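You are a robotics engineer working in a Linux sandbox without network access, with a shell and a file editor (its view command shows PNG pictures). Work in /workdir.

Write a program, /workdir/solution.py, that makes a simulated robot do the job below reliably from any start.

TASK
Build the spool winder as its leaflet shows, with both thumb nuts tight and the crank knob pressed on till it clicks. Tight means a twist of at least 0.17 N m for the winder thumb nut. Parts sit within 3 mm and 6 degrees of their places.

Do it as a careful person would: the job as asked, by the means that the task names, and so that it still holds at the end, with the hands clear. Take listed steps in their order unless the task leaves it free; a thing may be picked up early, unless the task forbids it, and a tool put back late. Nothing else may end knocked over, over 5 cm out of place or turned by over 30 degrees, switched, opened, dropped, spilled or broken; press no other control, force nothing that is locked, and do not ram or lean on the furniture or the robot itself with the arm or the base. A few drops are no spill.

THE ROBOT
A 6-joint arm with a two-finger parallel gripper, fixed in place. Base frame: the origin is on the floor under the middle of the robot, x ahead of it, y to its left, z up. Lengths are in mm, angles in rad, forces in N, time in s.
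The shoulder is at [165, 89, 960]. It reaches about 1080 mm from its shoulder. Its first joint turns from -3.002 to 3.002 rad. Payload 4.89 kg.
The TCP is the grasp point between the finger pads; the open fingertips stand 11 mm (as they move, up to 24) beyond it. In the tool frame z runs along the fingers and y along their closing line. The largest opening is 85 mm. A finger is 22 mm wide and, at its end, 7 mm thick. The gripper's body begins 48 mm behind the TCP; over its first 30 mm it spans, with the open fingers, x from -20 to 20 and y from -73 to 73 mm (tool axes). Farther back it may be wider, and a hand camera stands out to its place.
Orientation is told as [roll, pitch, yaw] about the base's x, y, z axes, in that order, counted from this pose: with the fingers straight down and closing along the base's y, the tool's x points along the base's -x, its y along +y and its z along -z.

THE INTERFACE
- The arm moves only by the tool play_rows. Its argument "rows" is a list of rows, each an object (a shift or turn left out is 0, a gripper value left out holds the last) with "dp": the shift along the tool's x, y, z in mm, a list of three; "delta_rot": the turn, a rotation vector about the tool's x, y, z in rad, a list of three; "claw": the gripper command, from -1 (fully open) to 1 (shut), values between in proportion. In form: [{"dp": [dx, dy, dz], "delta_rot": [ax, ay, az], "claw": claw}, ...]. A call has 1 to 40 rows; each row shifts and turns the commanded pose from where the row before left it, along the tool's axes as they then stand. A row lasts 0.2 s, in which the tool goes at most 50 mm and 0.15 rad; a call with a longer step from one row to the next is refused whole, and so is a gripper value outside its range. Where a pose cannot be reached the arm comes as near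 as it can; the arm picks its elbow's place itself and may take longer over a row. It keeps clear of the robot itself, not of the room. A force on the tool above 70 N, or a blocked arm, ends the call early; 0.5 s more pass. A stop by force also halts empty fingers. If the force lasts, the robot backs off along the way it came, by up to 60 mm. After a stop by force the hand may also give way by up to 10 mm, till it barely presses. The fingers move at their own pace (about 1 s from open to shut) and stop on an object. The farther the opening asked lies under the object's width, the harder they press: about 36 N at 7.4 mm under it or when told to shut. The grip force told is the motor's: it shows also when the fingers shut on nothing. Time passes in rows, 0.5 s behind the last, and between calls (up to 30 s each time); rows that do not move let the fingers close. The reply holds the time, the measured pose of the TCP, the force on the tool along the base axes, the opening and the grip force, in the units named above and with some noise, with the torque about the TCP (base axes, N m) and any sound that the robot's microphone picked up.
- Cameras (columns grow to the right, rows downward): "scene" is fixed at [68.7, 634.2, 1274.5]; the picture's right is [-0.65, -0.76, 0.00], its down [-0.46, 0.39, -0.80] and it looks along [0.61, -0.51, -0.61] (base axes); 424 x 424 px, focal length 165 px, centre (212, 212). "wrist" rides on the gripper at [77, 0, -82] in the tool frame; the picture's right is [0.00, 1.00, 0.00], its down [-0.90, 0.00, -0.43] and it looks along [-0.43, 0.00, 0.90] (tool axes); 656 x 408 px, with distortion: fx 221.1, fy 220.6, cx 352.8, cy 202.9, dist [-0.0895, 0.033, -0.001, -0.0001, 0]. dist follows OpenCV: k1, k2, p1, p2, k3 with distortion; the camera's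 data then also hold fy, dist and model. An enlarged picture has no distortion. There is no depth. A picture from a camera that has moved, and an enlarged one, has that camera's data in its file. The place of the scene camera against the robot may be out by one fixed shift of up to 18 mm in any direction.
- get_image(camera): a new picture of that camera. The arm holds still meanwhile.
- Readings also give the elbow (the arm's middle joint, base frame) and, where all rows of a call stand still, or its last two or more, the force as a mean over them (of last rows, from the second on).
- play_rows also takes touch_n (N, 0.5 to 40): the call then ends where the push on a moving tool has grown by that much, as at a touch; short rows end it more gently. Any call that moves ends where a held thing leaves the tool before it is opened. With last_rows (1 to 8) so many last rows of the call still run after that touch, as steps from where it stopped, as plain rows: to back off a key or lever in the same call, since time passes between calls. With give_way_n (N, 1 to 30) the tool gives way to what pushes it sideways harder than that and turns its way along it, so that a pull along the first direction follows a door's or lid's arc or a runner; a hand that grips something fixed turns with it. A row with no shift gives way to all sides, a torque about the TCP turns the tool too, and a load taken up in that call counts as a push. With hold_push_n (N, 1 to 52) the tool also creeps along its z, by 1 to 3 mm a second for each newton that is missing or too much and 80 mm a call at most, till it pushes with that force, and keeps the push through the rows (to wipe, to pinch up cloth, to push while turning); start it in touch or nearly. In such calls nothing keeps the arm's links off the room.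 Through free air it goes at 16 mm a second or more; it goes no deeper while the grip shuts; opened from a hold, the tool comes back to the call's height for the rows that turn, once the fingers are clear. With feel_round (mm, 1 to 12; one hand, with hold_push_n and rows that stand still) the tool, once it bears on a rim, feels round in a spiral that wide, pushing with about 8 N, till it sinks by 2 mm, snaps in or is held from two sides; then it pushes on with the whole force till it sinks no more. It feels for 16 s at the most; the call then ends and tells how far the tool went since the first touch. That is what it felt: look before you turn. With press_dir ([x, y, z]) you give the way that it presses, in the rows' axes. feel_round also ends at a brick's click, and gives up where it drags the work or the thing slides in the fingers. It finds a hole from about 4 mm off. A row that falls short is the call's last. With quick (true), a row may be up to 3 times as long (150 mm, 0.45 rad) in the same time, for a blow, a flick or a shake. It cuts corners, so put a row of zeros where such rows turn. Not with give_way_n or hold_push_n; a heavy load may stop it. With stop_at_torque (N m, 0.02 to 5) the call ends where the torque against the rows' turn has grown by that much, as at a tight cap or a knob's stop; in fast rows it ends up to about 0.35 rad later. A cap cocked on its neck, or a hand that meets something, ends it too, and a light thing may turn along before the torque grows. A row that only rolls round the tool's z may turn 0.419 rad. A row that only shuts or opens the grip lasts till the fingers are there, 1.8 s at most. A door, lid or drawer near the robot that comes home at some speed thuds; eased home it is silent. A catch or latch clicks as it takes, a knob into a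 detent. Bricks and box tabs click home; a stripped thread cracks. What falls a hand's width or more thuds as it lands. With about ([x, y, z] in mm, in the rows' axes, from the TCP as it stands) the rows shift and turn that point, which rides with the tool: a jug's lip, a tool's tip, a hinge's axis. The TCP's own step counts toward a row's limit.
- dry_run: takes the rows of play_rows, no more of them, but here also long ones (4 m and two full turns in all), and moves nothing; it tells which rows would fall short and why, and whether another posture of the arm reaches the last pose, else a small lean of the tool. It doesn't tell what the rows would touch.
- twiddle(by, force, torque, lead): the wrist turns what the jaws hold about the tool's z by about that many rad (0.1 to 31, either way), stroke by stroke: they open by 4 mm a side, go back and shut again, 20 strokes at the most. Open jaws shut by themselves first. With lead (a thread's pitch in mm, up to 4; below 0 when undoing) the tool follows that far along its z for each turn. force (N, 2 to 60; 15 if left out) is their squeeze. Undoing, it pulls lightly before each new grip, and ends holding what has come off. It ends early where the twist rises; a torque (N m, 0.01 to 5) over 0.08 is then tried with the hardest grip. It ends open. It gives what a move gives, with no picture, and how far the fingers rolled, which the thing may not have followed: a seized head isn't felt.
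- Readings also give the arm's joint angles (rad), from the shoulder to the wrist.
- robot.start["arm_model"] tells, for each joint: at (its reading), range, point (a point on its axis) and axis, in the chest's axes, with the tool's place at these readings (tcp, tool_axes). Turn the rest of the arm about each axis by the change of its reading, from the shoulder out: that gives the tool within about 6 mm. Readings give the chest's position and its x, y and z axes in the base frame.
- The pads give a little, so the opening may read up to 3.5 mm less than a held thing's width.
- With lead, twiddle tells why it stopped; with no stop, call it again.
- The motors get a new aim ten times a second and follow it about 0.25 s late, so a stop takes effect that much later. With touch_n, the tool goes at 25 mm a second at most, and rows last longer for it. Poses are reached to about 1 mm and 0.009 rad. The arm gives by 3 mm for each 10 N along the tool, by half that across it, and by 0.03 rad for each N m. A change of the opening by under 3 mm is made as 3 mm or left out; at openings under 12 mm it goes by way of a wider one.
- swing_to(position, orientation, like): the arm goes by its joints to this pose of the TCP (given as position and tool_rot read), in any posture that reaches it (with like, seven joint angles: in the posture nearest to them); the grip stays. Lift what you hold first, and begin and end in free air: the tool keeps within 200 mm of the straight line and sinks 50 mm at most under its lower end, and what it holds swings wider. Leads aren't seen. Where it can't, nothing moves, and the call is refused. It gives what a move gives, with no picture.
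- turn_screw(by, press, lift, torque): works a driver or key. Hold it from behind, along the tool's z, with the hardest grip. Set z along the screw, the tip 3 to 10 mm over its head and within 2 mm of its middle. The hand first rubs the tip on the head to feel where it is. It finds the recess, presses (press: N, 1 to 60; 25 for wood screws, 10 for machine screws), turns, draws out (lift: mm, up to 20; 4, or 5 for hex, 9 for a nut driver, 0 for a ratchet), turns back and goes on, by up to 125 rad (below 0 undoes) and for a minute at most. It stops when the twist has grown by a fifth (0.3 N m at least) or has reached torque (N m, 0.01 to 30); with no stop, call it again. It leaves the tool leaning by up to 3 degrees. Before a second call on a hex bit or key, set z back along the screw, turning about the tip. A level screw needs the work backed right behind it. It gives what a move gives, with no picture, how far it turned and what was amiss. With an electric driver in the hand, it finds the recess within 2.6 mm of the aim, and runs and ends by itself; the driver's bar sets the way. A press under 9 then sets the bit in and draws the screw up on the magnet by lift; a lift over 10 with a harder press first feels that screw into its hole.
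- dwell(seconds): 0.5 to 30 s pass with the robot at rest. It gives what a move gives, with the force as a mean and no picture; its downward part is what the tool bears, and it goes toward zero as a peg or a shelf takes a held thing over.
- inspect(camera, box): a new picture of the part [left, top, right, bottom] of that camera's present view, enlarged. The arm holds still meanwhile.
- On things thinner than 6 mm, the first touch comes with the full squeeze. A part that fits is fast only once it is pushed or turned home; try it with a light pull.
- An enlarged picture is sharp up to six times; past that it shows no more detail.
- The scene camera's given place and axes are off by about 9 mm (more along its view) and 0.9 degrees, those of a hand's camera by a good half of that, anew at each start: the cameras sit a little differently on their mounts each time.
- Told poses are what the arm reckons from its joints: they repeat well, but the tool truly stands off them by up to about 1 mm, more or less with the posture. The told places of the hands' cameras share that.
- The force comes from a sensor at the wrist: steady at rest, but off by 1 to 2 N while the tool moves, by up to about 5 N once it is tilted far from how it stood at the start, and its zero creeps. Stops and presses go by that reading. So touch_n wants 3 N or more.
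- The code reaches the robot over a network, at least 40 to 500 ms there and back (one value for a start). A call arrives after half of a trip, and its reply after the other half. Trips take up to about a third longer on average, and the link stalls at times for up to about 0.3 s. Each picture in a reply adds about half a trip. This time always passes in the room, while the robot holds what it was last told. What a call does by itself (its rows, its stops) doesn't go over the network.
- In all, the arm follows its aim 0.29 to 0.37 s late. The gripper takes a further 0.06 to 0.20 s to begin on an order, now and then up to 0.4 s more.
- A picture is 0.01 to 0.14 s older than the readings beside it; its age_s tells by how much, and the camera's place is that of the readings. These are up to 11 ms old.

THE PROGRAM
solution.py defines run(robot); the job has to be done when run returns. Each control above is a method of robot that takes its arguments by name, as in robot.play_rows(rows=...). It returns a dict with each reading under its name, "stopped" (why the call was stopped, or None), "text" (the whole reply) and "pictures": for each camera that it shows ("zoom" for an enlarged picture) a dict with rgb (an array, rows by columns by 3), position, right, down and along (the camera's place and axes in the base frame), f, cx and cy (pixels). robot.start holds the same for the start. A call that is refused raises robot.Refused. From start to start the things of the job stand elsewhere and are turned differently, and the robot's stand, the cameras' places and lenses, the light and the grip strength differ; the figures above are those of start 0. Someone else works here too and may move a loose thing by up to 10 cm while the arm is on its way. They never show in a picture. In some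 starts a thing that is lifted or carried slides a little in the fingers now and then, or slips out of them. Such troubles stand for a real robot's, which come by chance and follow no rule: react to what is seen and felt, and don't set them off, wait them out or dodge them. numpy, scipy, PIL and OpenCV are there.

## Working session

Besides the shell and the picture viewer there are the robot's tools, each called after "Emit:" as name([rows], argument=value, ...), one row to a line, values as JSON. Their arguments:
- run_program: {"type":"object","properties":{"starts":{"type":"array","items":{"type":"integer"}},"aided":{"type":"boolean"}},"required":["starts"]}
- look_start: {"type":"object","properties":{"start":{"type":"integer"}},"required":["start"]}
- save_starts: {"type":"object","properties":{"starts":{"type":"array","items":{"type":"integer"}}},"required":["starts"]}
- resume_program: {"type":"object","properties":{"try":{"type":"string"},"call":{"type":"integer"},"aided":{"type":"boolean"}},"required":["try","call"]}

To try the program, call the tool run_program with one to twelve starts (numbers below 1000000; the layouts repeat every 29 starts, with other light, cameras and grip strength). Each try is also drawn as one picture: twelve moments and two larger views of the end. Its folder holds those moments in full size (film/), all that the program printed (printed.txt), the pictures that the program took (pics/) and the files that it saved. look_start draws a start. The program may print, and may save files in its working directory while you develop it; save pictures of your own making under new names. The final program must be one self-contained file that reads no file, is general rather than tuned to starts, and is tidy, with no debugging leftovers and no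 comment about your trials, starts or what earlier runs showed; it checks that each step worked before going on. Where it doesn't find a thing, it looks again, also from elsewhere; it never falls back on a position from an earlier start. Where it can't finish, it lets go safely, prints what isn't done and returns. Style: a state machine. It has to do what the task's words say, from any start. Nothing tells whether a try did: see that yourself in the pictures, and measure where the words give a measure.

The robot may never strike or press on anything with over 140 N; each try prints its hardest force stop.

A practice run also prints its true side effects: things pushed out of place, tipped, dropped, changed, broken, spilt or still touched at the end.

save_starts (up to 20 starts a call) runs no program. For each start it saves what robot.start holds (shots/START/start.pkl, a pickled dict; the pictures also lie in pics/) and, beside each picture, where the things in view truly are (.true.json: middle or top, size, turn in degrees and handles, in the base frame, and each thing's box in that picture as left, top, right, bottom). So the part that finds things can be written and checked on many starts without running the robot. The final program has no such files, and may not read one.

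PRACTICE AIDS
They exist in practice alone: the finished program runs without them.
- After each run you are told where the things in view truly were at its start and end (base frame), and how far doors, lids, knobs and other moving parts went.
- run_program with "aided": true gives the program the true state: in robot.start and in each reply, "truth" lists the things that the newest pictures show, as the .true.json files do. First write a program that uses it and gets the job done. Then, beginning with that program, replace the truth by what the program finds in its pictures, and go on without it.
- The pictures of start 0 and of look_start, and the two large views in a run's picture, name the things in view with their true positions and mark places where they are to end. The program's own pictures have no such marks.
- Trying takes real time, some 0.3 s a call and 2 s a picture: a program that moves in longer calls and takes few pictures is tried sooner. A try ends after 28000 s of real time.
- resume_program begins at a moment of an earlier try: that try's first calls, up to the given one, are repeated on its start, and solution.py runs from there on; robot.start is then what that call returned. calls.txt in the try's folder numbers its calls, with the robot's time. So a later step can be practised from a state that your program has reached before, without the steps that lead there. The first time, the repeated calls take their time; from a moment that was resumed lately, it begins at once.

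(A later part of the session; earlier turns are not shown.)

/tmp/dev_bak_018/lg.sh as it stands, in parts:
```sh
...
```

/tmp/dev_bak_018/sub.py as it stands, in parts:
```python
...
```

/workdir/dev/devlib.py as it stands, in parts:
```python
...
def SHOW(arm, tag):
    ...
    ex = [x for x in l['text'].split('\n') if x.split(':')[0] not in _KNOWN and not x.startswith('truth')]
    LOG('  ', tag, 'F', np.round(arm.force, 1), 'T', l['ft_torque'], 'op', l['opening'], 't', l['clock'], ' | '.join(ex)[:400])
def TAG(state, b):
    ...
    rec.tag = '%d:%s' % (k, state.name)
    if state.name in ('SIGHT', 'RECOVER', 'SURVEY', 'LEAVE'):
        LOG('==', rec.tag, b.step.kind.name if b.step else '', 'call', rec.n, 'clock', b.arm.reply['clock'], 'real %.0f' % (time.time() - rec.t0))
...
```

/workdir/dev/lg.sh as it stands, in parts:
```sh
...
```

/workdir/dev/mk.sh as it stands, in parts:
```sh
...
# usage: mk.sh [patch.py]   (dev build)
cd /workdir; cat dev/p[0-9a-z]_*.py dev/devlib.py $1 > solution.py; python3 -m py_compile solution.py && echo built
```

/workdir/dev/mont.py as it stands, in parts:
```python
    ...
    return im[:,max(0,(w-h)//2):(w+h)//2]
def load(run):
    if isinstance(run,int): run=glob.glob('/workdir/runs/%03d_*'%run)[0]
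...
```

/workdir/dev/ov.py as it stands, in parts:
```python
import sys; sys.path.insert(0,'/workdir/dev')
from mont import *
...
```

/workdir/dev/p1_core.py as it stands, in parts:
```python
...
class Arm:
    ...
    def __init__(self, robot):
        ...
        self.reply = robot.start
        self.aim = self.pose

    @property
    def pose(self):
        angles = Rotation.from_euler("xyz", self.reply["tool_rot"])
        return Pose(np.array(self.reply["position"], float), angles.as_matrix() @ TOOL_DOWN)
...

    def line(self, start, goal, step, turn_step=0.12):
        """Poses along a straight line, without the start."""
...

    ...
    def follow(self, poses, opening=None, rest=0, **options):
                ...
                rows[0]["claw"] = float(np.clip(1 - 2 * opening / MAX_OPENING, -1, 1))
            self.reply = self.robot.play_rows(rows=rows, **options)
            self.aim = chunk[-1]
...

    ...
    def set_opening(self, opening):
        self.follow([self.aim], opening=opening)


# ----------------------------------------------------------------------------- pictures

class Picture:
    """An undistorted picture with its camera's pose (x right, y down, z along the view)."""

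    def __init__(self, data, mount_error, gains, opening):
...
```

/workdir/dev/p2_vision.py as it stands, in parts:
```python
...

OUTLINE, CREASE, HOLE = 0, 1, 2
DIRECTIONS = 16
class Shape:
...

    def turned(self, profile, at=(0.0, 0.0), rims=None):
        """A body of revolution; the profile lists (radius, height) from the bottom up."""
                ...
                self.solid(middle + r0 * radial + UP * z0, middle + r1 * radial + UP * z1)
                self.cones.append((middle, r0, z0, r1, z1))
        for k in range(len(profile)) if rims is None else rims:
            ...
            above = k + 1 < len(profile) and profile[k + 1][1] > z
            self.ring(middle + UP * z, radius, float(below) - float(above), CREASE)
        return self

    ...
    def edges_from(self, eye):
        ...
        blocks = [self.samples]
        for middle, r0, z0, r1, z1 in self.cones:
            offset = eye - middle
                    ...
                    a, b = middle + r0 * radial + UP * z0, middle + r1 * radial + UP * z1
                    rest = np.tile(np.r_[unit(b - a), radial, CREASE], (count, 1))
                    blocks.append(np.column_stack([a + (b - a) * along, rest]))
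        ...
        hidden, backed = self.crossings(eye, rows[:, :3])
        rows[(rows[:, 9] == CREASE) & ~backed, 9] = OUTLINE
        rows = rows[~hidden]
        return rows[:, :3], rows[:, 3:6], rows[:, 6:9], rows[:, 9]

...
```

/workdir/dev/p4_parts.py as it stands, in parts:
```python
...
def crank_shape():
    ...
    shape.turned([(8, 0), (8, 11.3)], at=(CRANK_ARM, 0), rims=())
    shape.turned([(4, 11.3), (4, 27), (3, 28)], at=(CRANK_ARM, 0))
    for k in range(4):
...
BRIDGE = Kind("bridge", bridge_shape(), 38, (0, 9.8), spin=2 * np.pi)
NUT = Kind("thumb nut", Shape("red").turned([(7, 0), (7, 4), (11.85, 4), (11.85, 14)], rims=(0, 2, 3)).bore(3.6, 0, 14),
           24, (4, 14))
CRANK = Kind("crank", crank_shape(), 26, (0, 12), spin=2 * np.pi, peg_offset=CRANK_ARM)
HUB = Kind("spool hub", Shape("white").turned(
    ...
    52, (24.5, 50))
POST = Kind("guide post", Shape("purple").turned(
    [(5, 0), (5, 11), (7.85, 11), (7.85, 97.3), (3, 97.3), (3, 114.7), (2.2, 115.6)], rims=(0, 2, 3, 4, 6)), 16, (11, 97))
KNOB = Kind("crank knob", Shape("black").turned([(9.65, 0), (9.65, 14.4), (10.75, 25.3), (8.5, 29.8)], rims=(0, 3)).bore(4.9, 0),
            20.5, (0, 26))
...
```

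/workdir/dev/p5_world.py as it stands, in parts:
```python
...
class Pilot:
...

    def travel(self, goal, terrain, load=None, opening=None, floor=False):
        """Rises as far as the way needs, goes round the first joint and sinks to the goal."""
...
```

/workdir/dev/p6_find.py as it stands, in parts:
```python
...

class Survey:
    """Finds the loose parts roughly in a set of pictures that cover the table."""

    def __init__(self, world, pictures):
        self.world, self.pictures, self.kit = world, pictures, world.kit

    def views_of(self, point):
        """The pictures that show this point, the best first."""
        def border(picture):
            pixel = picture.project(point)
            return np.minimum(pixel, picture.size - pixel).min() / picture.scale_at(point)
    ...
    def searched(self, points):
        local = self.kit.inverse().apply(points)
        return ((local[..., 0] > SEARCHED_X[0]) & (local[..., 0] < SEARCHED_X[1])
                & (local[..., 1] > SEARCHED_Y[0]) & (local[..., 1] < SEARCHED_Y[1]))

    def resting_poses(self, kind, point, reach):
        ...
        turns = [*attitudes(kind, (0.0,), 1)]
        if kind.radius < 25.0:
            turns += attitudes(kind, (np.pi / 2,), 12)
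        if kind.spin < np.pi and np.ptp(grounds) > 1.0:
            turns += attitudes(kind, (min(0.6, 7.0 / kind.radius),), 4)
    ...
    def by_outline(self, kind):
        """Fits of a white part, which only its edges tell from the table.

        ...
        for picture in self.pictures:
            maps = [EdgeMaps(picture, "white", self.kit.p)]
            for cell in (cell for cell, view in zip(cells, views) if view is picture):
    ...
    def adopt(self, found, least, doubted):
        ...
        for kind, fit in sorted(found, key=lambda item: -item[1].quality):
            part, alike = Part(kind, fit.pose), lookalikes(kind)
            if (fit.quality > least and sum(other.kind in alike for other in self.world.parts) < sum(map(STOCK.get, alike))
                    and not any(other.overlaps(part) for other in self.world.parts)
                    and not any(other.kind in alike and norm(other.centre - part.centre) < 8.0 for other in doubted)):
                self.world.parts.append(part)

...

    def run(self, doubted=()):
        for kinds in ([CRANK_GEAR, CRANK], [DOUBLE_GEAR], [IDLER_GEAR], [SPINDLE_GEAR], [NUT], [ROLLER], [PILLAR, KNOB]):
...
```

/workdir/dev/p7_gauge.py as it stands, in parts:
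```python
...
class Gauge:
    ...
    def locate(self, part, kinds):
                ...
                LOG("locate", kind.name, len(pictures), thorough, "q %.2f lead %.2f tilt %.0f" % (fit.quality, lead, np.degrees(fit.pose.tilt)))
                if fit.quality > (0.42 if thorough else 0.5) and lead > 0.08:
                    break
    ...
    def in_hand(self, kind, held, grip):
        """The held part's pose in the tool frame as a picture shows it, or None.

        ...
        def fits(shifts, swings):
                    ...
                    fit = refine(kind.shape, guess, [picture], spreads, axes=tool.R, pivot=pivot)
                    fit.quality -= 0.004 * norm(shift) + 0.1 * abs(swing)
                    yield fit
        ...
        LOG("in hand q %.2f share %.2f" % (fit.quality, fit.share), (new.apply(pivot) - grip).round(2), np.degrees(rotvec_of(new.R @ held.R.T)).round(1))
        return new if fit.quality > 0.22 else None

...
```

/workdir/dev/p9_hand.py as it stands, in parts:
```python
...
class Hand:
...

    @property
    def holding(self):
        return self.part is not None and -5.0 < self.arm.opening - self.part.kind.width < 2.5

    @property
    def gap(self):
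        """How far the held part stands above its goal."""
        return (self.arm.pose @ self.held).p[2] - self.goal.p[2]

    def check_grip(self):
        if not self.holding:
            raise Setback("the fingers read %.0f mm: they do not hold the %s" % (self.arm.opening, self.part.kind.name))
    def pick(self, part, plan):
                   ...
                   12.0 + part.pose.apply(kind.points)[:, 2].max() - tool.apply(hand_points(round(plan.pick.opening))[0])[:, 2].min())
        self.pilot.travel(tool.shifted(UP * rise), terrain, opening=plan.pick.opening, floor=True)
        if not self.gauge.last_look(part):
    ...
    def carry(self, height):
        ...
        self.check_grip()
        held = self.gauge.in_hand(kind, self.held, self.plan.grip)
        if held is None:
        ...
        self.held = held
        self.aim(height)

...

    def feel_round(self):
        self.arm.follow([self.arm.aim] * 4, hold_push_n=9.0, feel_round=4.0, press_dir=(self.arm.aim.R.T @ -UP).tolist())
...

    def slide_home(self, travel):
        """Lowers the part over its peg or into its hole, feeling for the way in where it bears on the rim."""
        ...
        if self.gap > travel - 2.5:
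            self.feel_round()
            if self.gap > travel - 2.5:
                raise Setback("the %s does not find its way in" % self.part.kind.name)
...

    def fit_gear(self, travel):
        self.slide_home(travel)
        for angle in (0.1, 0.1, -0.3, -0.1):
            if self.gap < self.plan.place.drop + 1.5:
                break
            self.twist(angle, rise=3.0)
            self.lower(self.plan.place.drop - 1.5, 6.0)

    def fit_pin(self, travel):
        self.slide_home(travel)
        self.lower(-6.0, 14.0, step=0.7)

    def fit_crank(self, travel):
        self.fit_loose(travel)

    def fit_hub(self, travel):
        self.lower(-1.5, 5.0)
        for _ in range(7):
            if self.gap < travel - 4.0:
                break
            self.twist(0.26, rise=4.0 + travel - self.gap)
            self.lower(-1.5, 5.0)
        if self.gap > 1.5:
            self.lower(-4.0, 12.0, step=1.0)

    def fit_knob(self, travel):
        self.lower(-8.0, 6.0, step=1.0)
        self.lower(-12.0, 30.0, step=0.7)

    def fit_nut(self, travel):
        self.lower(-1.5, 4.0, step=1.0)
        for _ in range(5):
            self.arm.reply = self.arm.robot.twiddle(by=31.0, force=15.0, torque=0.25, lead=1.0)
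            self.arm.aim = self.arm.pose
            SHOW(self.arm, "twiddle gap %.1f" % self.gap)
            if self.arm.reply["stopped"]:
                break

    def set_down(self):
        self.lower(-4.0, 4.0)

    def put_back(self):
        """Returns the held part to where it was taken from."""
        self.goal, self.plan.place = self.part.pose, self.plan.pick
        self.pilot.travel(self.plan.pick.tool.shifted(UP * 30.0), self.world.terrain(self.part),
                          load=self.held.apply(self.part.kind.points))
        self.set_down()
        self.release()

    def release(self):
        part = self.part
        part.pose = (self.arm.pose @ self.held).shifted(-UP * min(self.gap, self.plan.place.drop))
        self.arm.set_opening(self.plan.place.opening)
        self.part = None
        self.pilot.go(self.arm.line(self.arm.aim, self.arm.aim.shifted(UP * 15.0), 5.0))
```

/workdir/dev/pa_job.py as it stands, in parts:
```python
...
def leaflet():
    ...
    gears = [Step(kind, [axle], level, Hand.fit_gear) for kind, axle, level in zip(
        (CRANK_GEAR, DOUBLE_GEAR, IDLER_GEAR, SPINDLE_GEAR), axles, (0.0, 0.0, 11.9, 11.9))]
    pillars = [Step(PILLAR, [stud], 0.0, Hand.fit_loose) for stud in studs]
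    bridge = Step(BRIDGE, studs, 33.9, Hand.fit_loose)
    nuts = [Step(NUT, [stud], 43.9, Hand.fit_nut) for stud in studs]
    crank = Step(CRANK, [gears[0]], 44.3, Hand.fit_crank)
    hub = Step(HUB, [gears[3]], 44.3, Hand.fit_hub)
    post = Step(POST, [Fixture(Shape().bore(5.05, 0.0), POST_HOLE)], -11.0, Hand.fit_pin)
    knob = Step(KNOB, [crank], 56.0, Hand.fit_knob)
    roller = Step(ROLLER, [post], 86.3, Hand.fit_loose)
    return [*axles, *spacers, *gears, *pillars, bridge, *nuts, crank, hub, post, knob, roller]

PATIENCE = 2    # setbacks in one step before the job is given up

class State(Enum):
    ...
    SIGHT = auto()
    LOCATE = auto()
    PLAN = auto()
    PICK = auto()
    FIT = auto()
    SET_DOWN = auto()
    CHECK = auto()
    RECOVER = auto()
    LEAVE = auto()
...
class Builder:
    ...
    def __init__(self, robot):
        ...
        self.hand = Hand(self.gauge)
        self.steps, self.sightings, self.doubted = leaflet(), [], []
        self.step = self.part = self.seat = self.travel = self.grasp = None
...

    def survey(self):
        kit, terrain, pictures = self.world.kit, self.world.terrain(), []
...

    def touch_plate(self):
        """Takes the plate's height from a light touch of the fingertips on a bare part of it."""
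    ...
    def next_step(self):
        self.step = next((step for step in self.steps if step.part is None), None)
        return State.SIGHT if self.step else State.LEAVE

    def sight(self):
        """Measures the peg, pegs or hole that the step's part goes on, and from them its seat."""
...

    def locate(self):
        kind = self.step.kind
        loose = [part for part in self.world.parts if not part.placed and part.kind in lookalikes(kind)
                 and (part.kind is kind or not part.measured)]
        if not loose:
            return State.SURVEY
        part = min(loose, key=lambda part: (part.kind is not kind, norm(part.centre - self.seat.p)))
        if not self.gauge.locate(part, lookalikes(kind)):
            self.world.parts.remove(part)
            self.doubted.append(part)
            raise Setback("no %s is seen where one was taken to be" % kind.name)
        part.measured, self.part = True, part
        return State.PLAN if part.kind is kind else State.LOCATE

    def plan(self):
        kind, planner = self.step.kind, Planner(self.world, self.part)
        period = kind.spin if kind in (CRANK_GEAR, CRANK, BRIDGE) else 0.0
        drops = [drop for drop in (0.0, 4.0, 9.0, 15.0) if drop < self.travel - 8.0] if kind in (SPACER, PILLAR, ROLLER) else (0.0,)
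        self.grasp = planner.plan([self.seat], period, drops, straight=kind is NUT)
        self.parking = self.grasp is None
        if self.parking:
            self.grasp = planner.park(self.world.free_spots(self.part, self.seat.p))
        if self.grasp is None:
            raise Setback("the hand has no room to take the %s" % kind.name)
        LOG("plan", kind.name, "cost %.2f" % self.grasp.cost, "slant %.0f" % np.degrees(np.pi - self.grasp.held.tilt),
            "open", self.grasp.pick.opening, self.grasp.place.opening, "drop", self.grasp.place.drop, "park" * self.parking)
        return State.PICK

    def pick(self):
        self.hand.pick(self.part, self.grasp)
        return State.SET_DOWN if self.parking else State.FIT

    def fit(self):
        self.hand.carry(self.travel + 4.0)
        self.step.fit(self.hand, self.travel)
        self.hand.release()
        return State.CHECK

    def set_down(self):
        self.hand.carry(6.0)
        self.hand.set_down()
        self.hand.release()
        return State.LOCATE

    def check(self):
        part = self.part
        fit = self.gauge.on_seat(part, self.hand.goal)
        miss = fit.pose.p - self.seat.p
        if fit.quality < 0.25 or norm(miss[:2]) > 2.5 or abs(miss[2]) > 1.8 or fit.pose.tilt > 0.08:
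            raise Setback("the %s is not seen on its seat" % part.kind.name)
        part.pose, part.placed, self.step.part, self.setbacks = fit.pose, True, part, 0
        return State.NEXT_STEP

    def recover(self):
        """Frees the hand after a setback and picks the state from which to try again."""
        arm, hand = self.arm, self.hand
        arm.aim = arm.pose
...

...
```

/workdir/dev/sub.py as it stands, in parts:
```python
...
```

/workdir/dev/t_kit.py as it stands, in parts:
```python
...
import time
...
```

```bash
cd /workdir; dev/lg.sh 018 17 | tail -42 | cut -c1-220; echo ------; cut -c1-200 runs/020*/log.txt | tail -60; tail -75 solution.py | head -70 | cut -c1-200 | grep -v '^SNAP'
```

```text
== 18:RECOVER crank knob call 728 clock 1697.1 real 1151
== 18:SIGHT crank knob call 729 clock 1698.9 real 1152
sight q 0.58 [ 0.19 -0.05 -0.25]
locate crank knob 2 False q 0.40 lead 0.12 tilt 88
locate crank knob 2 True q 0.40 lead 0.04 tilt 88
locate crank knob 3 False q 0.31 lead 0.02 tilt 96
locate crank knob 3 True q 0.27 lead 0.03 tilt 100
locate crank knob 4 False q 0.48 lead 0.20 tilt 88
locate crank knob 4 True q 0.48 lead 0.20 tilt 88
plan crank knob cost 1.14 slant 90 open 32.5 32.5 drop 0.0 park
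last look q 0.36 share 1.00 [ 0.07  0.44 -0.05]
   grip F [-0.2 -0.2  0.8] op 20.5 t 1753.6 
in hand q 0.26 share 0.78 [-0.2   0.7  -0.14] [0.  1.6 0. ]
aim [-0.1   0.28  6.3 ]
   lower gap 1.0 F [ 0.  -0.2  0.2] op 20.5 t 1766.3 stopped in row 6: touch
locate crank knob 2 False q 0.41 lead 0.14 tilt 88
locate crank knob 2 True q 0.41 lead 0.14 tilt 88
locate crank knob 3 False q 0.41 lead 0.14 tilt 88
locate crank knob 3 True q 0.41 lead 0.14 tilt 88
locate crank knob 4 False q 0.43 lead 0.15 tilt 88
locate crank knob 4 True q 0.43 lead 0.15 tilt 88
plan crank knob cost 1.64 slant 40 open 32.5 32.5 drop 0.0 
last look q 0.25 share 1.00 [-0.27  0.2  -0.03]
   grip F [ 0.2  1.1 -1.8] op 20.5 t 1804.6 
in hand q 0.39 share 1.00 [-0.06  0.12  2.64] [ 0.  -0.4  0. ]
aim [-0.08  0.1  20.66]
   lower gap 0.6 F [ 0.6 -1.   0.9] op 20.5 t 1820.6 stopped in row 25: touch
   lower gap -0.4 F [ 0.4 -0.7  1.6] op 20.5 t 1825.0 heard: snap | stopped in row 18: touch
on seat q 0.36 [-1.09  0.18  0.1 ] tilt 2.6
== 19:SIGHT guide roller call 790 clock 1837.1 real 1241
sight q 0.50 [ 0.02 -0.07  0.16]
locate guide roller 2 False q 0.52 lead 0.52 tilt 1
plan guide roller cost 0.61 slant 0 open 38.0 38.0 drop 0.0 
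last look q 0.49 share 1.00 [-0.66  0.16 -0.02]
   grip F [-0.2  0.3  1.1] op 25.6 t 1870.9 
in hand q 0.54 share 0.81 [-1.08  1.03  0.86] [-0.  -0.9 -0. ]
aim [-0.24  0.26 23.11]
   lower gap -0.3 F [0.4 0.6 0.9] op 25.6 t 1887.1 
on seat q 0.61 [ 0.18 -0.46  0.21] tilt 0.7
== -1:LEAVE  call 824 clock 1897.0 real 1271
The spool winder is built.
calls 826 pics 227 clock 1899.7 real 1272
------
nut 0 [(48.0, 816.0)]
   T=0.25 F [0.1 0.1 0.5] T [0.01, 0.0, 0.0] op 36.4 t 1526.8 fingers rolled: 0.0 | strokes: 2 | stopped: the twist at the wrist rose to the torque asked for
    yaw [(53.0, 816.0)] probe [0.12, 0.19, 0.12, -0.02] [(52.0, 816.0)]
   T=0.25 F [ 0.8 -0.   0.5] T [0.03, 0.03, 0.0] op 35.6 t 1547.7 fingers rolled: 0.0 | strokes: 2 | stopped: the twist at the wrist rose to the torque asked for
    yaw [(49.0, 816.0)] probe [0.12, 0.17, 0.11, -0.01] [(49.0, 816.0)]
   T=0.3 F [-0.3  0.4  0.8] T [-0.06, -0.05, -0.03] op 35.6 t 1568.3 fingers rolled: 0.14 | strokes: 2 | stopped: the twist at the wrist rose to the torque asked for
    yaw [(40.0, 816.0)] probe [0.32, 0.19, 0.35, 0.01] [(40.0, 816.0)]
   T=0.35 F [ 0.2 -0.2  0.4] T [0.05, 0.01, -0.02] op 35.6 t 1594.5 fingers rolled: 0.628 | strokes: 2 | stopped: the twist at the wrist rose to the torque asked for
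    yaw [(38.0, 816.0)] probe [0.37, 0.25, 0.34, -0.01] [(37.0, 816.0)]
   T=0.4 F [0.2 0.6 0.1] T [-0.04, 0.02, -0.01] op 36.4 t 1616.1 fingers rolled: 3.002 | strokes: 2
    yaw [(33.0, 816.0)] probe [0.28, 0.29, 0.36, -0.01] [(33.0, 816.0)]
   T=0.5 F [-0.1  0.3  0.2] T [-0.04, -0.05, 0.0] op 35.6 t 1643.9 fingers rolled: 3.002 | strokes: 2
    yaw [(31.0, 816.0)] probe [0.26, 0.26, 0.31, -0.02] [(30.0, 816.0)]
   T=0.7 F [0.4 0.3 0.1] T [-0.05, 0.01, -0.01] op 35.6 t 1675.0 fingers rolled: 3.002 | strokes: 2
    yaw [(29.0, 816.0)] probe [0.17, 0.22, 0.28, -0.01] [(28.0, 816.0)]
   T=1.0 F [-0.   0.   0.3] T [-0.02, 0.03, 0.02] op 35.6 t 1704.2 fingers rolled: 3.002 | strokes: 2
    yaw [(27.0, 816.0)] probe [0.1, 0.17, 0.23, -0.01] [(27.0, 816.0)]
nut 1 [(-180.0, 816.0)]
   T=0.4 F [-0.2  0.8  0. ] T [-0.1, -0.06, 0.01] op 36.4 t 1746.2 fingers rolled: 0.977 | strokes: 2 | stopped: the twist at the wrist rose to the torque asked for
    yaw [(171.0, 816.0)] probe [0.25, 0.24, 0.34, -0.01] [(170.0, 816.0)]
   T=0.4 F [0.2 0.4 0.5] T [-0.03, 0.01, -0.01] op 35.6 t 1770.5 fingers rolled: 3.002 | strokes: 2
    yaw [(167.0, 816.0)] probe [0.31, 0.25, 0.35, 0.0] [(166.0, 816.0)]
calls 743 pics 22 clock 1792.2 real 256
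    """dev wrapper: records zoom pictures and truth"""
    def __init__(s, robot):
        s.r = robot; s.start = robot.start; s.Refused = robot.Refused; s.shots = []; s.tag = ''; s.truth = {}; s.note(robot.start); s.op = 85; s.n = 0
        s.t0 = time.time(); s.states = []; s.snaps = []; s.calls = []; s.peak = (0, '')
    def note(s, r):
        for t in r.get('truth') or []:
            s.truth[(t['name'], tuple(t['centre']))] = t
    def __getattr__(s, n):
        f = getattr(s.r, n)
        def g(**kw):
            r = f(**kw); s.note(r); s.n += 1
            if 'opening' in r: s.op = r['opening']
            if n == 'inspect':
                d = dict(r['pictures']['zoom']); d['rgb'] = cv2.imencode('.jpg', d['rgb'], [1, 95])[1]
                s.shots.append(dict(tag=s.tag, pic=d, op=s.op, truth=r.get('truth'), call=s.n))
            else:
                s.calls.append((s.n, s.tag, n, {k: v for k, v in kw.items() if k != 'rows'}, len(kw.get('rows', ())), r['text'][:1500]))
                ex = [x for x in r['text'].split('\n') if x.split(':')[0] not in _KNOWN and not x.startswith('truth')]
                if ex and not kw.get('touch_n') and n == 'play_rows' and not kw.get('hold_push_n'): LOG('   !! call', s.n, s.tag, ' | '.join(ex)[:300])
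            return r
        return g
    def save(s, **kw):
        pickle.dump(dict(shots=s.shots, truth=list(s.truth.values()), states=s.states, snaps=s.snaps, calls=s.calls, **kw), open('shots.pkl', 'wb'))
def run(robot):
    rec = Rec(robot)
    S = pickle.loads(base64.b64decode(SNAP)) if 'SNAP' in globals() else None
    if S:
        rec.start = {**robot.start, **S['start']}; rec.start['pictures']['wrist']['rgb'] = np.zeros((408, 656, 3)); rec.n = S['call']
    b = Builder(rec)
    if S:
        w = b.world; w.kit = Pose(*S['kit']); b.eye.mount_error = Pose(*S['m']); b.eye.gains = S['gains']; K = {k.name: k for k in STOCK}
        w.parts = [Part(K[n], Pose(*q), pl, me) for n, q, pl, me in S['parts']]
        for s, i in zip(b.steps, S['steps']): s.part = None if i is None else w.parts[i]
        w.cloths = np.frombuffer(zlib.decompress(S['cloths']), np.uint8).reshape(Terrain.SIZE).astype(np.float32) + np.float32(TABLE)
        b.level_known = True; b.surveys = 1; b.find_kit = lambda: State.NEXT_STEP
    if 'STOP_AT' in globals():
        nxt = b.next_step
        b.next_step = lambda: State.LEAVE if b.steps[STOP_AT].part else nxt()
    def both(*a): builtins.print(*a); LOG(*a)
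    globals()['print'] = both
    try:
        PATCH(b) if 'PATCH' in globals() else None
        b.run()
    except Exception:
        print(traceback.format_exc()[-700:])
    kit = b.world.kit
    print('calls', rec.n, 'pics', len(rec.shots), 'clock', b.arm.reply['clock'], 'real %.0f' % (time.time() - rec.t0))
    rec.save(kit=kit and (kit.p, kit.R), m=(b.eye.mount_error.p, b.eye.mount_error.R), gains=b.eye.gains)

STOP_AT=16
def PATCH(b):
    def test():
        arm, kit = b.arm, b.world.kit
        def yaw(k):
            b.eye.close_up(kit.apply(STUDS[k] + UP * 52), 30)
            return [(t['yaw'], t['centre'][2]) for t in b.robot.shots[-1]['truth'] if 'nut' in t['name'] and norm(vec(*t['centre']) - kit.apply(STUDS[k] + UP * 52)) < 20]
        def probe(tool):
            arm.aim = arm.pose; arm.settle(tool); arm.set_opening(0); out = []
            for k in range(3):
                arm.follow([arm.aim.turned(-UP * 0.018, arm.aim.p)], rest=0); out.append(arm.reply['ft_torque'][2])
            arm.set_opening(36); out.append(arm.reply['ft_torque'][2])
            return out
        for k, torques in ((0, (0.25, 0.25, 0.3, 0.35, 0.4, 0.5, 0.7, 1.0)), (1, (0.4, 0.4))):
            tool = Pose(kit.apply(STUDS[k] + UP * (48 + fingertip(24))), tool_rotation(b.away))
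            b.pilot.travel(tool.shifted(UP * 30), b.world.terrain(), opening=36); arm.settle(tool)
            LOG('nut', k, yaw(k))
            for T in torques:
                arm.reply = arm.robot.twiddle(by=3.0, force=30.0, torque=T, lead=1.0); arm.aim = arm.pose
                SHOW(arm, 'T=%s' % T); y = yaw(k)
```

```bash
cd /workdir
cat > /tmp/ed.py <<'E'
import sys; sys.path.insert(0,'/workdir/dev')
from sub import *
# ---- core: sounds
sub('p1_core.py','''        self.aim = self.pose

    @property
    def pose(self):''','''        self.aim = self.pose
        self.clicks = 0

    @property
    def pose(self):''')
between('p1_core.py','    @property\n    def force(self):','    def line(self, start','''    @property
    def twist(self):
        """The torque on the tool about the vertical, in N m."""
        return float(self.reply["ft_torque"][2])

    def note(self, reply):
        self.reply = reply
        sounds = [line for line in reply["text"].splitlines() if line.startswith("heard")]
        self.clicks += any("snap" in sound or "click" in sound for sound in sounds)

''')
sub('p1_core.py','self.reply = self.robot.play_rows(rows=rows, **options)','self.note(self.robot.play_rows(rows=rows, **options))')
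sub('p1_core.py','''        self.follow([self.aim], opening=opening)
''','''        self.follow([self.aim], opening=opening)

    def twiddle(self, **options):
        """Screws down what stands between the jaws. Returns whether it came to a stop."""
        self.note(self.robot.twiddle(**options))
        self.aim = self.pose
        return bool(self.reply["stopped"])
''')
sub('devlib.py',"np.round(arm.force, 1)","np.round(l.get('mean force', l['force']), 1)")
# ---- vision: bare edges
sub('p2_vision.py','OUTLINE, CREASE, HOLE = 0, 1, 2','OUTLINE, CREASE, HOLE, METAL = 0, 1, 2, 3')
sub('p2_vision.py','def turned(self, profile, at=(0.0, 0.0), rims=None):','def turned(self, profile, at=(0.0, 0.0), rims=None, kind=CREASE):')
sub('p2_vision.py','self.cones.append((middle, r0, z0, r1, z1))','self.cones.append((middle, r0, z0, r1, z1, kind))')
sub('p2_vision.py','float(below) - float(above), CREASE)','float(below) - float(above), kind)')
sub('p2_vision.py','for middle, r0, z0, r1, z1 in self.cones:','for middle, r0, z0, r1, z1, kind in self.cones:')
sub('p2_vision.py','np.r_[unit(b - a), radial, CREASE]','np.r_[unit(b - a), radial, kind]')
sub('p2_vision.py','''~backed, 9] = OUTLINE
''','''~backed, 9] = OUTLINE
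        rows[rows[:, 9] == METAL, 9] = CREASE
''')
sub('p4_parts.py','shape.turned([(4, 11.3), (4, 27), (3, 28)], at=(CRANK_ARM, 0))','shape.turned([(4, 11.3), (4, 27), (3, 28)], at=(CRANK_ARM, 0), kind=METAL)')
between('p4_parts.py','NUT = Kind','CRANK = Kind','''NUT = Kind("thumb nut", Shape("red").turned([(7, 0), (7, 4)], rims=(0,), kind=METAL)
           .turned([(11.85, 4), (11.85, 14)]).bore(3.6, 0, 14), 24, (4, 14))
''')
between('p4_parts.py','POST = Kind','KNOB = Kind','''POST = Kind("guide post", Shape("purple").turned([(5, 0), (5, 11), (7.85, 11), (7.85, 97.3)], rims=(0, 2, 3))
            .turned([(3, 97.3), (3, 114.7), (2.2, 115.6)], rims=(0, 2), kind=METAL), 16, (11, 97))
''')
sub('p5_world.py',', opening=None, floor=False):',', opening=None):')
sub('p9_hand.py',', floor=True',''); sub('pa_job.py',', floor=True','')
E
python3 /tmp/ed.py; cat > /tmp/t.py <<'E'
exec(open('/workdir/dev/ov.py').read())
D=load('018_start0')
view('018_start0','17:LOCATE','13:LOCATE','15:LOCATE',cols=4,w=260,h=240)
class G(Gauge):
    def __init__(s,w): s.world=w
for tag,kind in (('17',POST),('13',NUT),('14',NUT),('15',CRANK)):
    w=world_at(D,tag+':PLAN'); pics=[p for t,p in tagged(D,tag+':LOCATE')][:2]
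    c=pics[0].camera
    part=min([p for p in w.parts if p.kind is kind and not p.placed],key=lambda p:norm(pics[0].project(p.centre)-pics[0].size/2))
    k,f,lead=G(w).identify(part,pics,[kind],False); print(tag,kind.name,'%.2f %.2f'%(f.quality,lead),np.degrees(f.pose.tilt))
E
OMP_NUM_THREADS=1 python3 /tmp/t.py
```

```text
Traceback (most recent call last):
  File "/tmp/t.py", line 2, in <module>
    D=load('018_start0')
  File "/workdir/dev/mont.py", line 18, in load
    D=pickle.load(open(run+'/shots.pkl','rb'))
                  ~~~~^^^^^^^^^^^^^^^^^^^^^^^
FileNotFoundError: [Errno 2] No such file or directory: '018_start0/shots.pkl'
```

View /tmp/v.png

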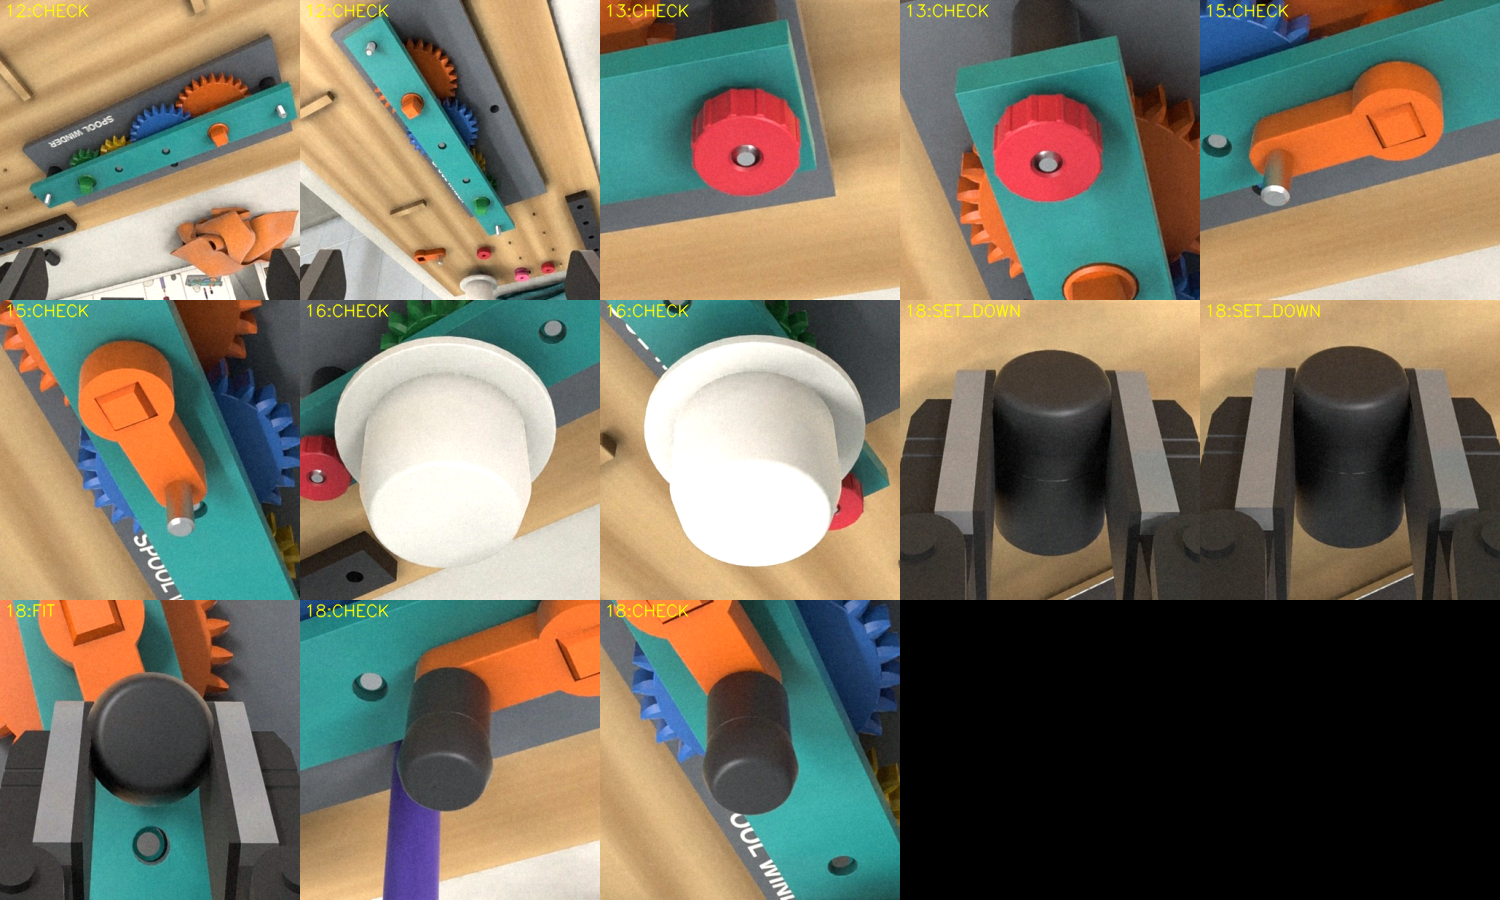

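```bash
cd /workdir; sed -i "s#^def load(run):#def load(run):\n    import glob as _g\n    if not run.startswith(('/','runs')): run=sorted(_g.glob('/workdir/runs/'+run+('' if '_' in run else '*')))[0]#" dev/mont.py; sed -i '/^view/d' /tmp/t.py; OMP_NUM_THREADS=1 python3 /tmp/t.py
```

```text
17 guide post 0.59 0.08 0.07396640220948617
13 thumb nut 0.46 0.10 1.7840033118844774
14 thumb nut 0.48 0.09 1.398782682461938
15 crank 0.65 0.46 0.48664361035164994
```

```bash
cd /workdir; cat > /tmp/ed.py <<'E'
import sys; sys.path.insert(0,'/workdir/dev')
from sub import *
# ---- gauge
sub('p7_gauge.py','if fit.quality > (0.42 if thorough else 0.5) and lead > 0.08:','if fit.quality > (0.35 if thorough else 0.44) and lead > (0.15 if thorough else 0.12) * fit.quality:')
sub('p7_gauge.py','''"""The held part's pose in the tool frame as a picture shows it, or None.''','''"""The held part's pose in the tool frame, as far as a picture shows that it has changed.''')
sub('p7_gauge.py','fit.quality -= 0.004 * norm(shift) + 0.1 * abs(swing)','fit.quality -= 0.004 * norm(shift) + 0.06 * bool(swing)')
sub('p7_gauge.py','return new if fit.quality > 0.22 else None','return new if fit.quality > 0.22 else held')
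# ---- hand
between('p9_hand.py','        held = self.gauge.in_hand(','        self.aim(height)','''        self.held = self.gauge.in_hand(kind, self.held, self.plan.grip)
''')
between('p9_hand.py','    def feel_round(self):','    def slide_home','''    def bear_down(self, poses, force, **options):
        """Follows the poses while the held part is kept pressed down with this force."""
        self.arm.follow(poses, hold_push_n=force, press_dir=(self.arm.aim.R.T @ -UP).tolist(), **options)
        self.arm.aim = self.arm.pose
        SHOW(self.arm, "bear gap %.1f" % self.gap)
        self.check_grip()

    def twisted(self, angle, centre=None):
        """The way of the tool that turns the held part about the vertical through its foot or the centre."""
        centre = (self.arm.pose @ self.held).p if centre is None else centre
        count = int(np.ceil(abs(angle) / 0.06))
        return [self.arm.aim.turned(UP * angle * k / count, centre) for k in range(1, count + 1)]

    def swing(self, angle, centre):
        """Turns the seated part, with the gears under it, about this centre."""
        if abs(angle) > 0.03:
            self.arm.follow(self.twisted(angle, centre), rest=1, touch_n=15.0)
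            SHOW(self.arm, "swing %.2f" % angle)
            self.goal = self.goal.turned(UP * angle, centre)

''')
sub('p9_hand.py','            self.feel_round()\n','            self.bear_down([self.arm.aim] * 4, 9.0, feel_round=4.0)\n')
between('p9_hand.py','    def fit_gear(self','    def set_down','''    def fit_gear(self, travel):
        """Where the teeth meet those of its neighbour, the gear is lifted and turned a little."""
        self.slide_home(travel)
        for angle in (0.1, 0.1, -0.3, -0.1):
            if self.gap < 1.5:
                break
            self.pilot.go([self.arm.aim.shifted(UP * 3.0)])
            self.pilot.go(self.twisted(angle))
            self.goal = self.goal.spun(angle)
            self.lower(-1.5, 6.0)

    def fit_pin(self, travel):
        self.slide_home(travel)
        self.lower(-6.0, 14.0, step=0.7)

    def fit_crank(self, travel):
        self.fit_loose(travel)
        if self.gap < 2.5:
            self.swing(wrap(bearing(self.world.kit.R[:, 0]) - bearing(self.goal.R[:, 0])), self.goal.p)

    def fit_hub(self, travel):
        """The hub's square socket is hidden: it is turned under a light push till it sinks."""
        self.lower(-1.5, 5.0)
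        way = np.sign(self.arm.kin.solve(self.arm.pose)[1]) or 1.0
        for _ in range(6):
            if self.gap < travel - 4.5:
                break
            self.bear_down(self.twisted(0.36 * way), 3.0)
        if self.gap > travel - 4.5:
            raise Setback("the hub does not sink onto its square")
        self.lower(-1.5, 6.0)
        if self.gap > 1.5:
            self.lower(-4.0, 12.0, step=1.0)

    def fit_knob(self, travel):
        self.slide_home(travel)
        self.lower(-12.0, 30.0, step=0.7)

    def fit_nut(self, travel):
        self.slide_home(travel)

    def fingers_to(self, tool, opening):
        """Brings the empty fingers down to a pose at a seated part."""
        self.pilot.travel(tool.shifted(UP * 25.0), self.world.terrain(), opening=opening)
        if self.arm.move(tool, step=3.0, touch_n=6.0, rest=1) and self.arm.pose.p[2] > tool.p[2] + 1.5:
            raise Setback("the fingers met something on their way down")
        self.arm.settle(tool)

    def run_down(self, tool, height):
        """Screws the nut down from this height till it stops; the tool's pose is for the seated nut."""
        for _ in range(6):
            self.arm.settle(tool.shifted(UP * height))
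            stopped = self.arm.twiddle(by=31.0, force=15.0, torque=0.25, lead=1.0)
            SHOW(self.arm, "twiddle from %.1f to %.1f" % (height, self.arm.pose.p[2] - tool.p[2]))
            height = max(height - 2.5, 0.0)
            if stopped:
                return
        raise Setback("the nut turns without coming tight")

    def tighten(self, tool):
        """Turns the nut on in small steps. Returns the greatest twist that it has borne."""
        arm = self.arm
        arm.settle(tool)
        rest, opening, twists = arm.twist, arm.opening, [0.0]
        arm.set_opening(0.0)
        while len(twists) < 16 and max(twists) < 0.28:
            self.pilot.go([arm.aim.turned(-UP * 0.027, tool.p)])
            twists.append(arm.twist - rest)
        LOG("twists", np.round(twists, 2), "rest", rest, "op", arm.opening)
        arm.set_opening(opening)
        return max(twists)

    def withdraw(self, height=15.0):
        self.pilot.go(self.arm.line(self.arm.aim, self.arm.aim.shifted(UP * height), 5.0))

''')
between('p9_hand.py','    def put_back',None,'''    def put_back(self):
        """Returns the held part to where it was taken from."""
        self.goal, self.plan.place = self.part.pose, self.plan.pick
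        self.pilot.travel(self.goal.shifted(UP * 50.0) @ self.held.inverse(), self.world.terrain(self.part),
                          load=self.held.apply(self.part.kind.points))
        self.set_down()
        self.release()
        self.withdraw()

    def release(self):
        part = self.part
        part.pose = (self.arm.pose @ self.held).shifted(-UP * min(self.gap, self.plan.place.drop))
        self.arm.set_opening(self.plan.place.opening)
        self.part = None
''')
# ---- find
between('p6_find.py','class Survey:','    def views_of','''class Survey:
    """Finds the missing parts roughly in a set of pictures of the table.

    Parts that have fallen may rest any way up, and on top of other things.
    """

    def __init__(self, world, pictures, fallen):
        self.world, self.pictures, self.kit, self.fallen = world, pictures, world.kit, fallen

''')
sub('p6_find.py','''        if kind.radius < 25.0:
            turns += attitudes(kind, (np.pi / 2,), 12)
''','''        if kind.radius < 25.0 or kind.spin == 0.0 and kind.width < 20.0:
            turns += attitudes(kind, (np.pi / 2,), max(12, 2 * int(0.8 * kind.radius)))
        if kind in self.fallen and kind.radius < 55.0:
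            turns += attitudes(kind, (0.9, 1.3, 1.9, 2.3, np.pi), 4 if kind.spin > np.pi else 12)
''')
sub('p6_find.py','''        return ((local[..., 0] > SEARCHED_X[0]) & (local[..., 0] < SEARCHED_X[1])
                & (local[..., 1] > SEARCHED_Y[0]) & (local[..., 1] < SEARCHED_Y[1]))''','''        return ((local[..., 0] > SEARCHED_X[0]) & (local[..., 0] < SEARCHED_X[1])
                & (local[..., 1] > SEARCHED_Y[0]) & (local[..., 1] < SEARCHED_Y[1])
                & np.any([picture.contains(picture.project(points)) for picture in self.pictures], axis=0))''')
sub('p6_find.py','"""Fits of a white part, which only its edges tell from the table.','"""Fits of a white or bare metal part, which only its edges tell from the table.')
sub('p6_find.py','EdgeMaps(picture, "white", self.kit.p)','EdgeMaps(picture, kind.shape.colour, self.kit.p)')
between('p6_find.py','    def run(self',None,'''    def lacks(self, kind):
        alike = lookalikes(kind)
        return sum(part.kind in alike for part in self.world.parts) < sum(map(STOCK.get, alike))

    def run(self, doubted):
        for kinds in ([CRANK_GEAR, CRANK], [DOUBLE_GEAR], [IDLER_GEAR], [SPINDLE_GEAR], [NUT], [ROLLER], [PILLAR, KNOB],
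                      [POST], [BRIDGE]):
            if any(map(self.lacks, kinds)):
                self.adopt(self.by_colour([*filter(self.lacks, kinds)]), 0.1 if self.fallen else 0.15, doubted)
        for kind in filter(self.lacks, (HUB, SPACER, AXLE)):
            self.adopt(self.by_outline(kind), 0.15 if self.fallen else 0.2, doubted)
''')
sub('p6_find.py','''            part, alike = Part(kind, fit.pose), lookalikes(kind)
            if (fit.quality > least and sum(other.kind in alike for other in self.world.parts) < sum(map(STOCK.get, alike))
                    and not any(other.overlaps(part) for other in self.world.parts)
                    and not any(other.kind in alike and norm(other.centre - part.centre) < 8.0 for other in doubted)):
                self.world.parts.append(part)''','''            part = Part(kind, fit.pose)
            if (fit.quality > least and self.lacks(kind) and not any(other.overlaps(part) for other in self.world.parts)
                    and not any(other.kind in lookalikes(kind) and norm(other.centre - part.centre) < 8.0 for other in doubted)):
                self.world.parts.append(part)
                LOG("adopt", kind.name, "%.2f" % fit.quality, self.kit.inverse().apply(part.centre).round(), "tilt %.0f" % np.degrees(part.pose.tilt)) if self.fallen else None''')
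E
python3 /tmp/ed.py
```

```text
(no output)
```

```bash
cd /workdir; cat > /tmp/ed.py <<'E'
import sys; sys.path.insert(0,'/workdir/dev')
from sub import *
sub('p9_hand.py','''            self.goal = self.goal.turned(UP * angle, centre)
''','''            self.goal = Pose(vec(*(self.arm.pose @ self.held).p[:2], self.goal.p[2]), self.goal.spun(angle).R)
''')
sub('p9_hand.py','''        self.slide_home(travel)
        self.lower(-12.0, 30.0, step=0.7)
''','''        """Once the knob has clicked on, it serves to turn the crank as the leaflet shows it."""
        self.arm.clicks = 0
        self.slide_home(travel)
        if not self.arm.clicks:
            self.lower(-5.0 - 0.3 * 30.0, 30.0, step=0.7)
        if self.arm.clicks:
            centre = self.world.kit.apply(AXLE_HOLES[0])
            self.swing(wrap(bearing(self.world.kit.R[:, 0]) - bearing(self.goal.p - centre)), centre)
'''.replace('-5.0 - 0.3 * 30.0','-12.0'))
sub('p9_hand.py','''    def fit_nut(self, travel):
        self.slide_home(travel)

''','')
sub('p9_hand.py','''    def withdraw(self''','''    def press(self, tool):
        """Pushes down on a part with the shut fingertips; the tool's pose is for the first touch."""
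        self.fingers_to(tool.shifted(UP * 8.0), 0.0)
        self.arm.move(tool.shifted(UP * -18.0), step=0.7, touch_n=38.0)
        SHOW(self.arm, "press")

    def withdraw(self''')
sub('pa_job.py','''(0.0, 0.0, 11.9, 11.9))]''','''(0.3, 0.3, 12.2, 12.2))]''')
sub('pa_job.py','studs, 33.9,','studs, 34.2,'); sub('pa_job.py','43.9, Hand.fit_nut','43.8, Hand.slide_home')
sub('pa_job.py','[gears[0]], 44.3','[gears[0]], 45.4'); sub('pa_job.py','[gears[3]], 44.3','[gears[3]], 45.3')
sub('pa_job.py','POST_HOLE)], -11.0','POST_HOLE)], -10.7'); sub('pa_job.py','[post], 86.3','[post], 86.6')
sub('pa_job.py','PATIENCE = 2    # setbacks in one step before the job is given up','''PATIENCE = 8       # setbacks, or searches, in one step before the job is given up
LEAST_TWIST = 0.21    # N m that a nut has to bear; the task asks for 0.17''')
sub('pa_job.py','''    LOCATE = auto()
''','''    LOCATE = auto()
    SEARCH = auto()
''')
sub('pa_job.py','''    CHECK = auto()
''','''    TIGHTEN = auto()
    PRESS = auto()
    CHECK = auto()
''')
between('pa_job.py','        self.steps, self.sightings','    @property\n    def away','''        self.steps, self.sightings, self.doubted, self.lost = leaflet(), [], [], {}
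        self.step = self.part = self.seat = self.travel = self.grasp = self.fastening = None
        self.scans = self.searches = self.setbacks = 0
        self.parking = self.level_known = False

    def run(self):
        state = State.FIND_KIT
        while state is not State.DONE:
            TAG(state, self)
            try:
                state = getattr(self, state.name.lower())()
            except (Setback, self.robot.Refused, ValueError, cv2.error) as trouble:
                print("Setback in %s: %s" % (state.name, trouble))
                LOG(traceback.format_exc()[-900:]) if not isinstance(trouble, Setback) else None
                state = State.DONE if state is State.LEAVE else State.RECOVER
        undone = [step.kind.name for step in self.steps if step.part is None]
        print("Not done: " + ", ".join(undone) if undone else "The spool winder is built.")

''')
between('pa_job.py','    def survey(self):','    def touch_plate','''    def scan(self, middles):
        """Looks down on the table at these places of the kit frame, each time a little differently."""
        kit, terrain, pictures = self.world.kit, self.world.terrain(), []
        shift = 25.0 * heading(2.4 * self.scans) * bool(self.scans)
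        self.scans += 1
        for middle in np.array(middles) + shift:
            self.pilot.look_from(kit.apply(middle), self.away, 0.1, 400.0, terrain)
            pictures.append(self.eye.frame(kit.apply(middle + grid((-175, 175), (-122, 122), [0]))))
        survey = Survey(self.world, pictures, [kind for alike in self.lost for kind in alike])
        survey.run(self.doubted)
        LOG("survey", len(self.world.parts))
        return survey

    def survey(self):
        places = [vec(x, y, BOARD) for column, x in enumerate((-345, -115, 115, 345))
                  for y in (-140, 30, 200)[::1 if column % 2 else -1]]
        self.world.cloths = self.scan(places).cloths()
        return State.LOCATE if self.level_known else State.TOUCH_PLATE

''')
sub('pa_job.py','''if step.part is None), None)
        return''','''if step.part is None), None)
        self.searches = self.setbacks = 0
        self.fastening = None
        return''')
between('pa_job.py','    def locate(self):','    def plan(self):','''    def locate(self):
        kind = self.step.kind
        loose = [part for part in self.world.parts if not part.placed and part.kind in lookalikes(kind)
                 and (part.kind is kind or not part.measured)]
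        if not loose:
            return State.SEARCH
        self.part = part = min(loose, key=lambda part: (part.kind is not kind, norm(part.centre - self.seat.p)))
        if not self.gauge.locate(part, lookalikes(kind)):
            print("No %s is seen where one was taken to be." % kind.name)
            if self.searches:
                self.doubted.append(part)
                self.world.parts.remove(part)
            else:
                self.lose(part, part.centre)
            return State.SEARCH
        part.measured = True
        if part.kind is not kind:
            return State.LOCATE
        return self.fasten() if self.on_peg(part.pose) and (kind in (NUT, KNOB) or self.seated(part.pose)) else State.PLAN

    def lose(self, part, point):
        self.world.parts.remove(part)
        self.lost[lookalikes(part.kind)] = self.world.kit.inverse().apply(point)

    def search(self):
        """Looks for a missing part, by turns round where it was lost and all over the table."""
        self.searches += 1
        if self.searches > PATIENCE:
            return State.LEAVE
        place = self.lost.get(lookalikes(self.step.kind))
        if place is None or self.searches % 2 == 0:
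            return State.SURVEY
        self.scan([vec(place[0], place[1] + dy, BOARD) for dy in (-60.0, 60.0)])
        return State.LOCATE

''')
between('pa_job.py','    def fit(self):','def run(robot)','''    def fit(self):
        hand = self.hand
        hand.carry(self.travel + 4.0)
        self.step.fit(hand, self.travel)
        self.seat = hand.goal
        hand.release()
        hand.withdraw()
        return self.fasten()

    def set_down(self):
        self.hand.carry(6.0)
        self.hand.set_down()
        self.hand.release()
        self.hand.withdraw()
        return State.LOCATE

    def fasten(self):
        """The state that follows once the part is on its peg."""
        self.fastening = {NUT: State.TIGHTEN, KNOB: State.PRESS}.get(self.step.kind)
        return self.fastening or State.CHECK

    def tool_over_seat(self, height, opening):
        """The upright tool whose fingertips stand this high over the seat."""
        return Pose(self.seat.p + UP * (height + fingertip(opening)), tool_rotation(self.kin.azimuth(self.seat.p)))

    def tighten(self):
        hand, tool = self.hand, self.tool_over_seat(4.7, NUT.width)
        height = float(np.clip(self.part.pose.p[2] - self.seat.p[2], 0.0, 8.0))
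        hand.fingers_to(tool.shifted(UP * height), NUT.width + 12.0)
        self.part.pose = self.seat
        hand.run_down(tool, height)
        twist = hand.tighten(tool)
        hand.withdraw()
        if twist < LEAST_TWIST:
            raise Setback("the nut bears a twist of only %.2f N m" % twist)
        print("A thumb nut bears a twist of %.2f N m." % twist)
        return State.CHECK

    def press(self):
        if not self.arm.clicks:
            self.hand.press(self.tool_over_seat(KNOB.height, 0.0))
            self.hand.withdraw(25.0)
        if not self.arm.clicks:
            raise Setback("the knob has not clicked")
        return State.CHECK

    def on_peg(self, pose):
        return norm((pose.p - self.seat.p)[:2]) < 2.5 and pose.tilt < 0.2

    def seated(self, pose):
        return self.on_peg(pose) and abs(pose.p[2] - self.seat.p[2]) < 1.9 and pose.tilt < 0.085

    def check(self):
        part, fit = self.part, self.gauge.on_seat(self.part, self.seat)
        if fit.quality < 0.25:
            self.fastening = None
            raise Setback("the %s is not seen on its seat" % part.kind.name)
        part.pose = fit.pose
        if not self.seated(fit.pose):
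            raise Setback("the %s stands %.1f mm off its seat" % (part.kind.name, norm(fit.pose.p - self.seat.p)))
        part.placed, self.step.part = True, part
        return State.NEXT_STEP

    def recover(self):
        """Frees the hand after a setback and picks the state from which to try again."""
        arm, hand = self.arm, self.hand
        arm.aim = arm.pose
        self.setbacks += 1
        if self.setbacks > PATIENCE:
            return State.LEAVE
        if hand.holding:
            hand.put_back()
        elif hand.part is not None:
            self.lose(hand.part, arm.pose.p)
            hand.let_go()
            return State.SEARCH
        if not self.world.parts:
            return State.FIND_KIT
        if not self.level_known:
            return State.SURVEY
        return self.fastening or State.SIGHT

    def leave(self):
        """Lets go of what the hand may still hold, on whatever is under it, and takes the hand clear."""
        arm = self.arm
        arm.aim = arm.pose
        if self.hand.holding:
            arm.move(arm.aim.shifted(UP * -250.0), step=4.0, touch_n=4.0)
            self.hand.let_go()
        arm.move(arm.aim.shifted(UP * 60.0), step=20.0)
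        return State.DONE


''')
sub('p9_hand.py','''    def release(self):''','''    def let_go(self):
        self.part = None
        self.arm.set_opening(self.plan.pick.opening)
        self.withdraw()

    def release(self):''')
sub('devlib.py',"b.surveys = 1","b.scans = 1")
sub('devlib.py',"if state.name in ('SIGHT', 'RECOVER', 'SURVEY', 'LEAVE'):","if state.name in ('SIGHT', 'RECOVER', 'SURVEY', 'LEAVE', 'SEARCH'):")
E
python3 /tmp/ed.py; dev/mk.sh; grep -n "\.lag\|\.heard\|\.force\b" dev/p*_*.py
```

```text
built
```

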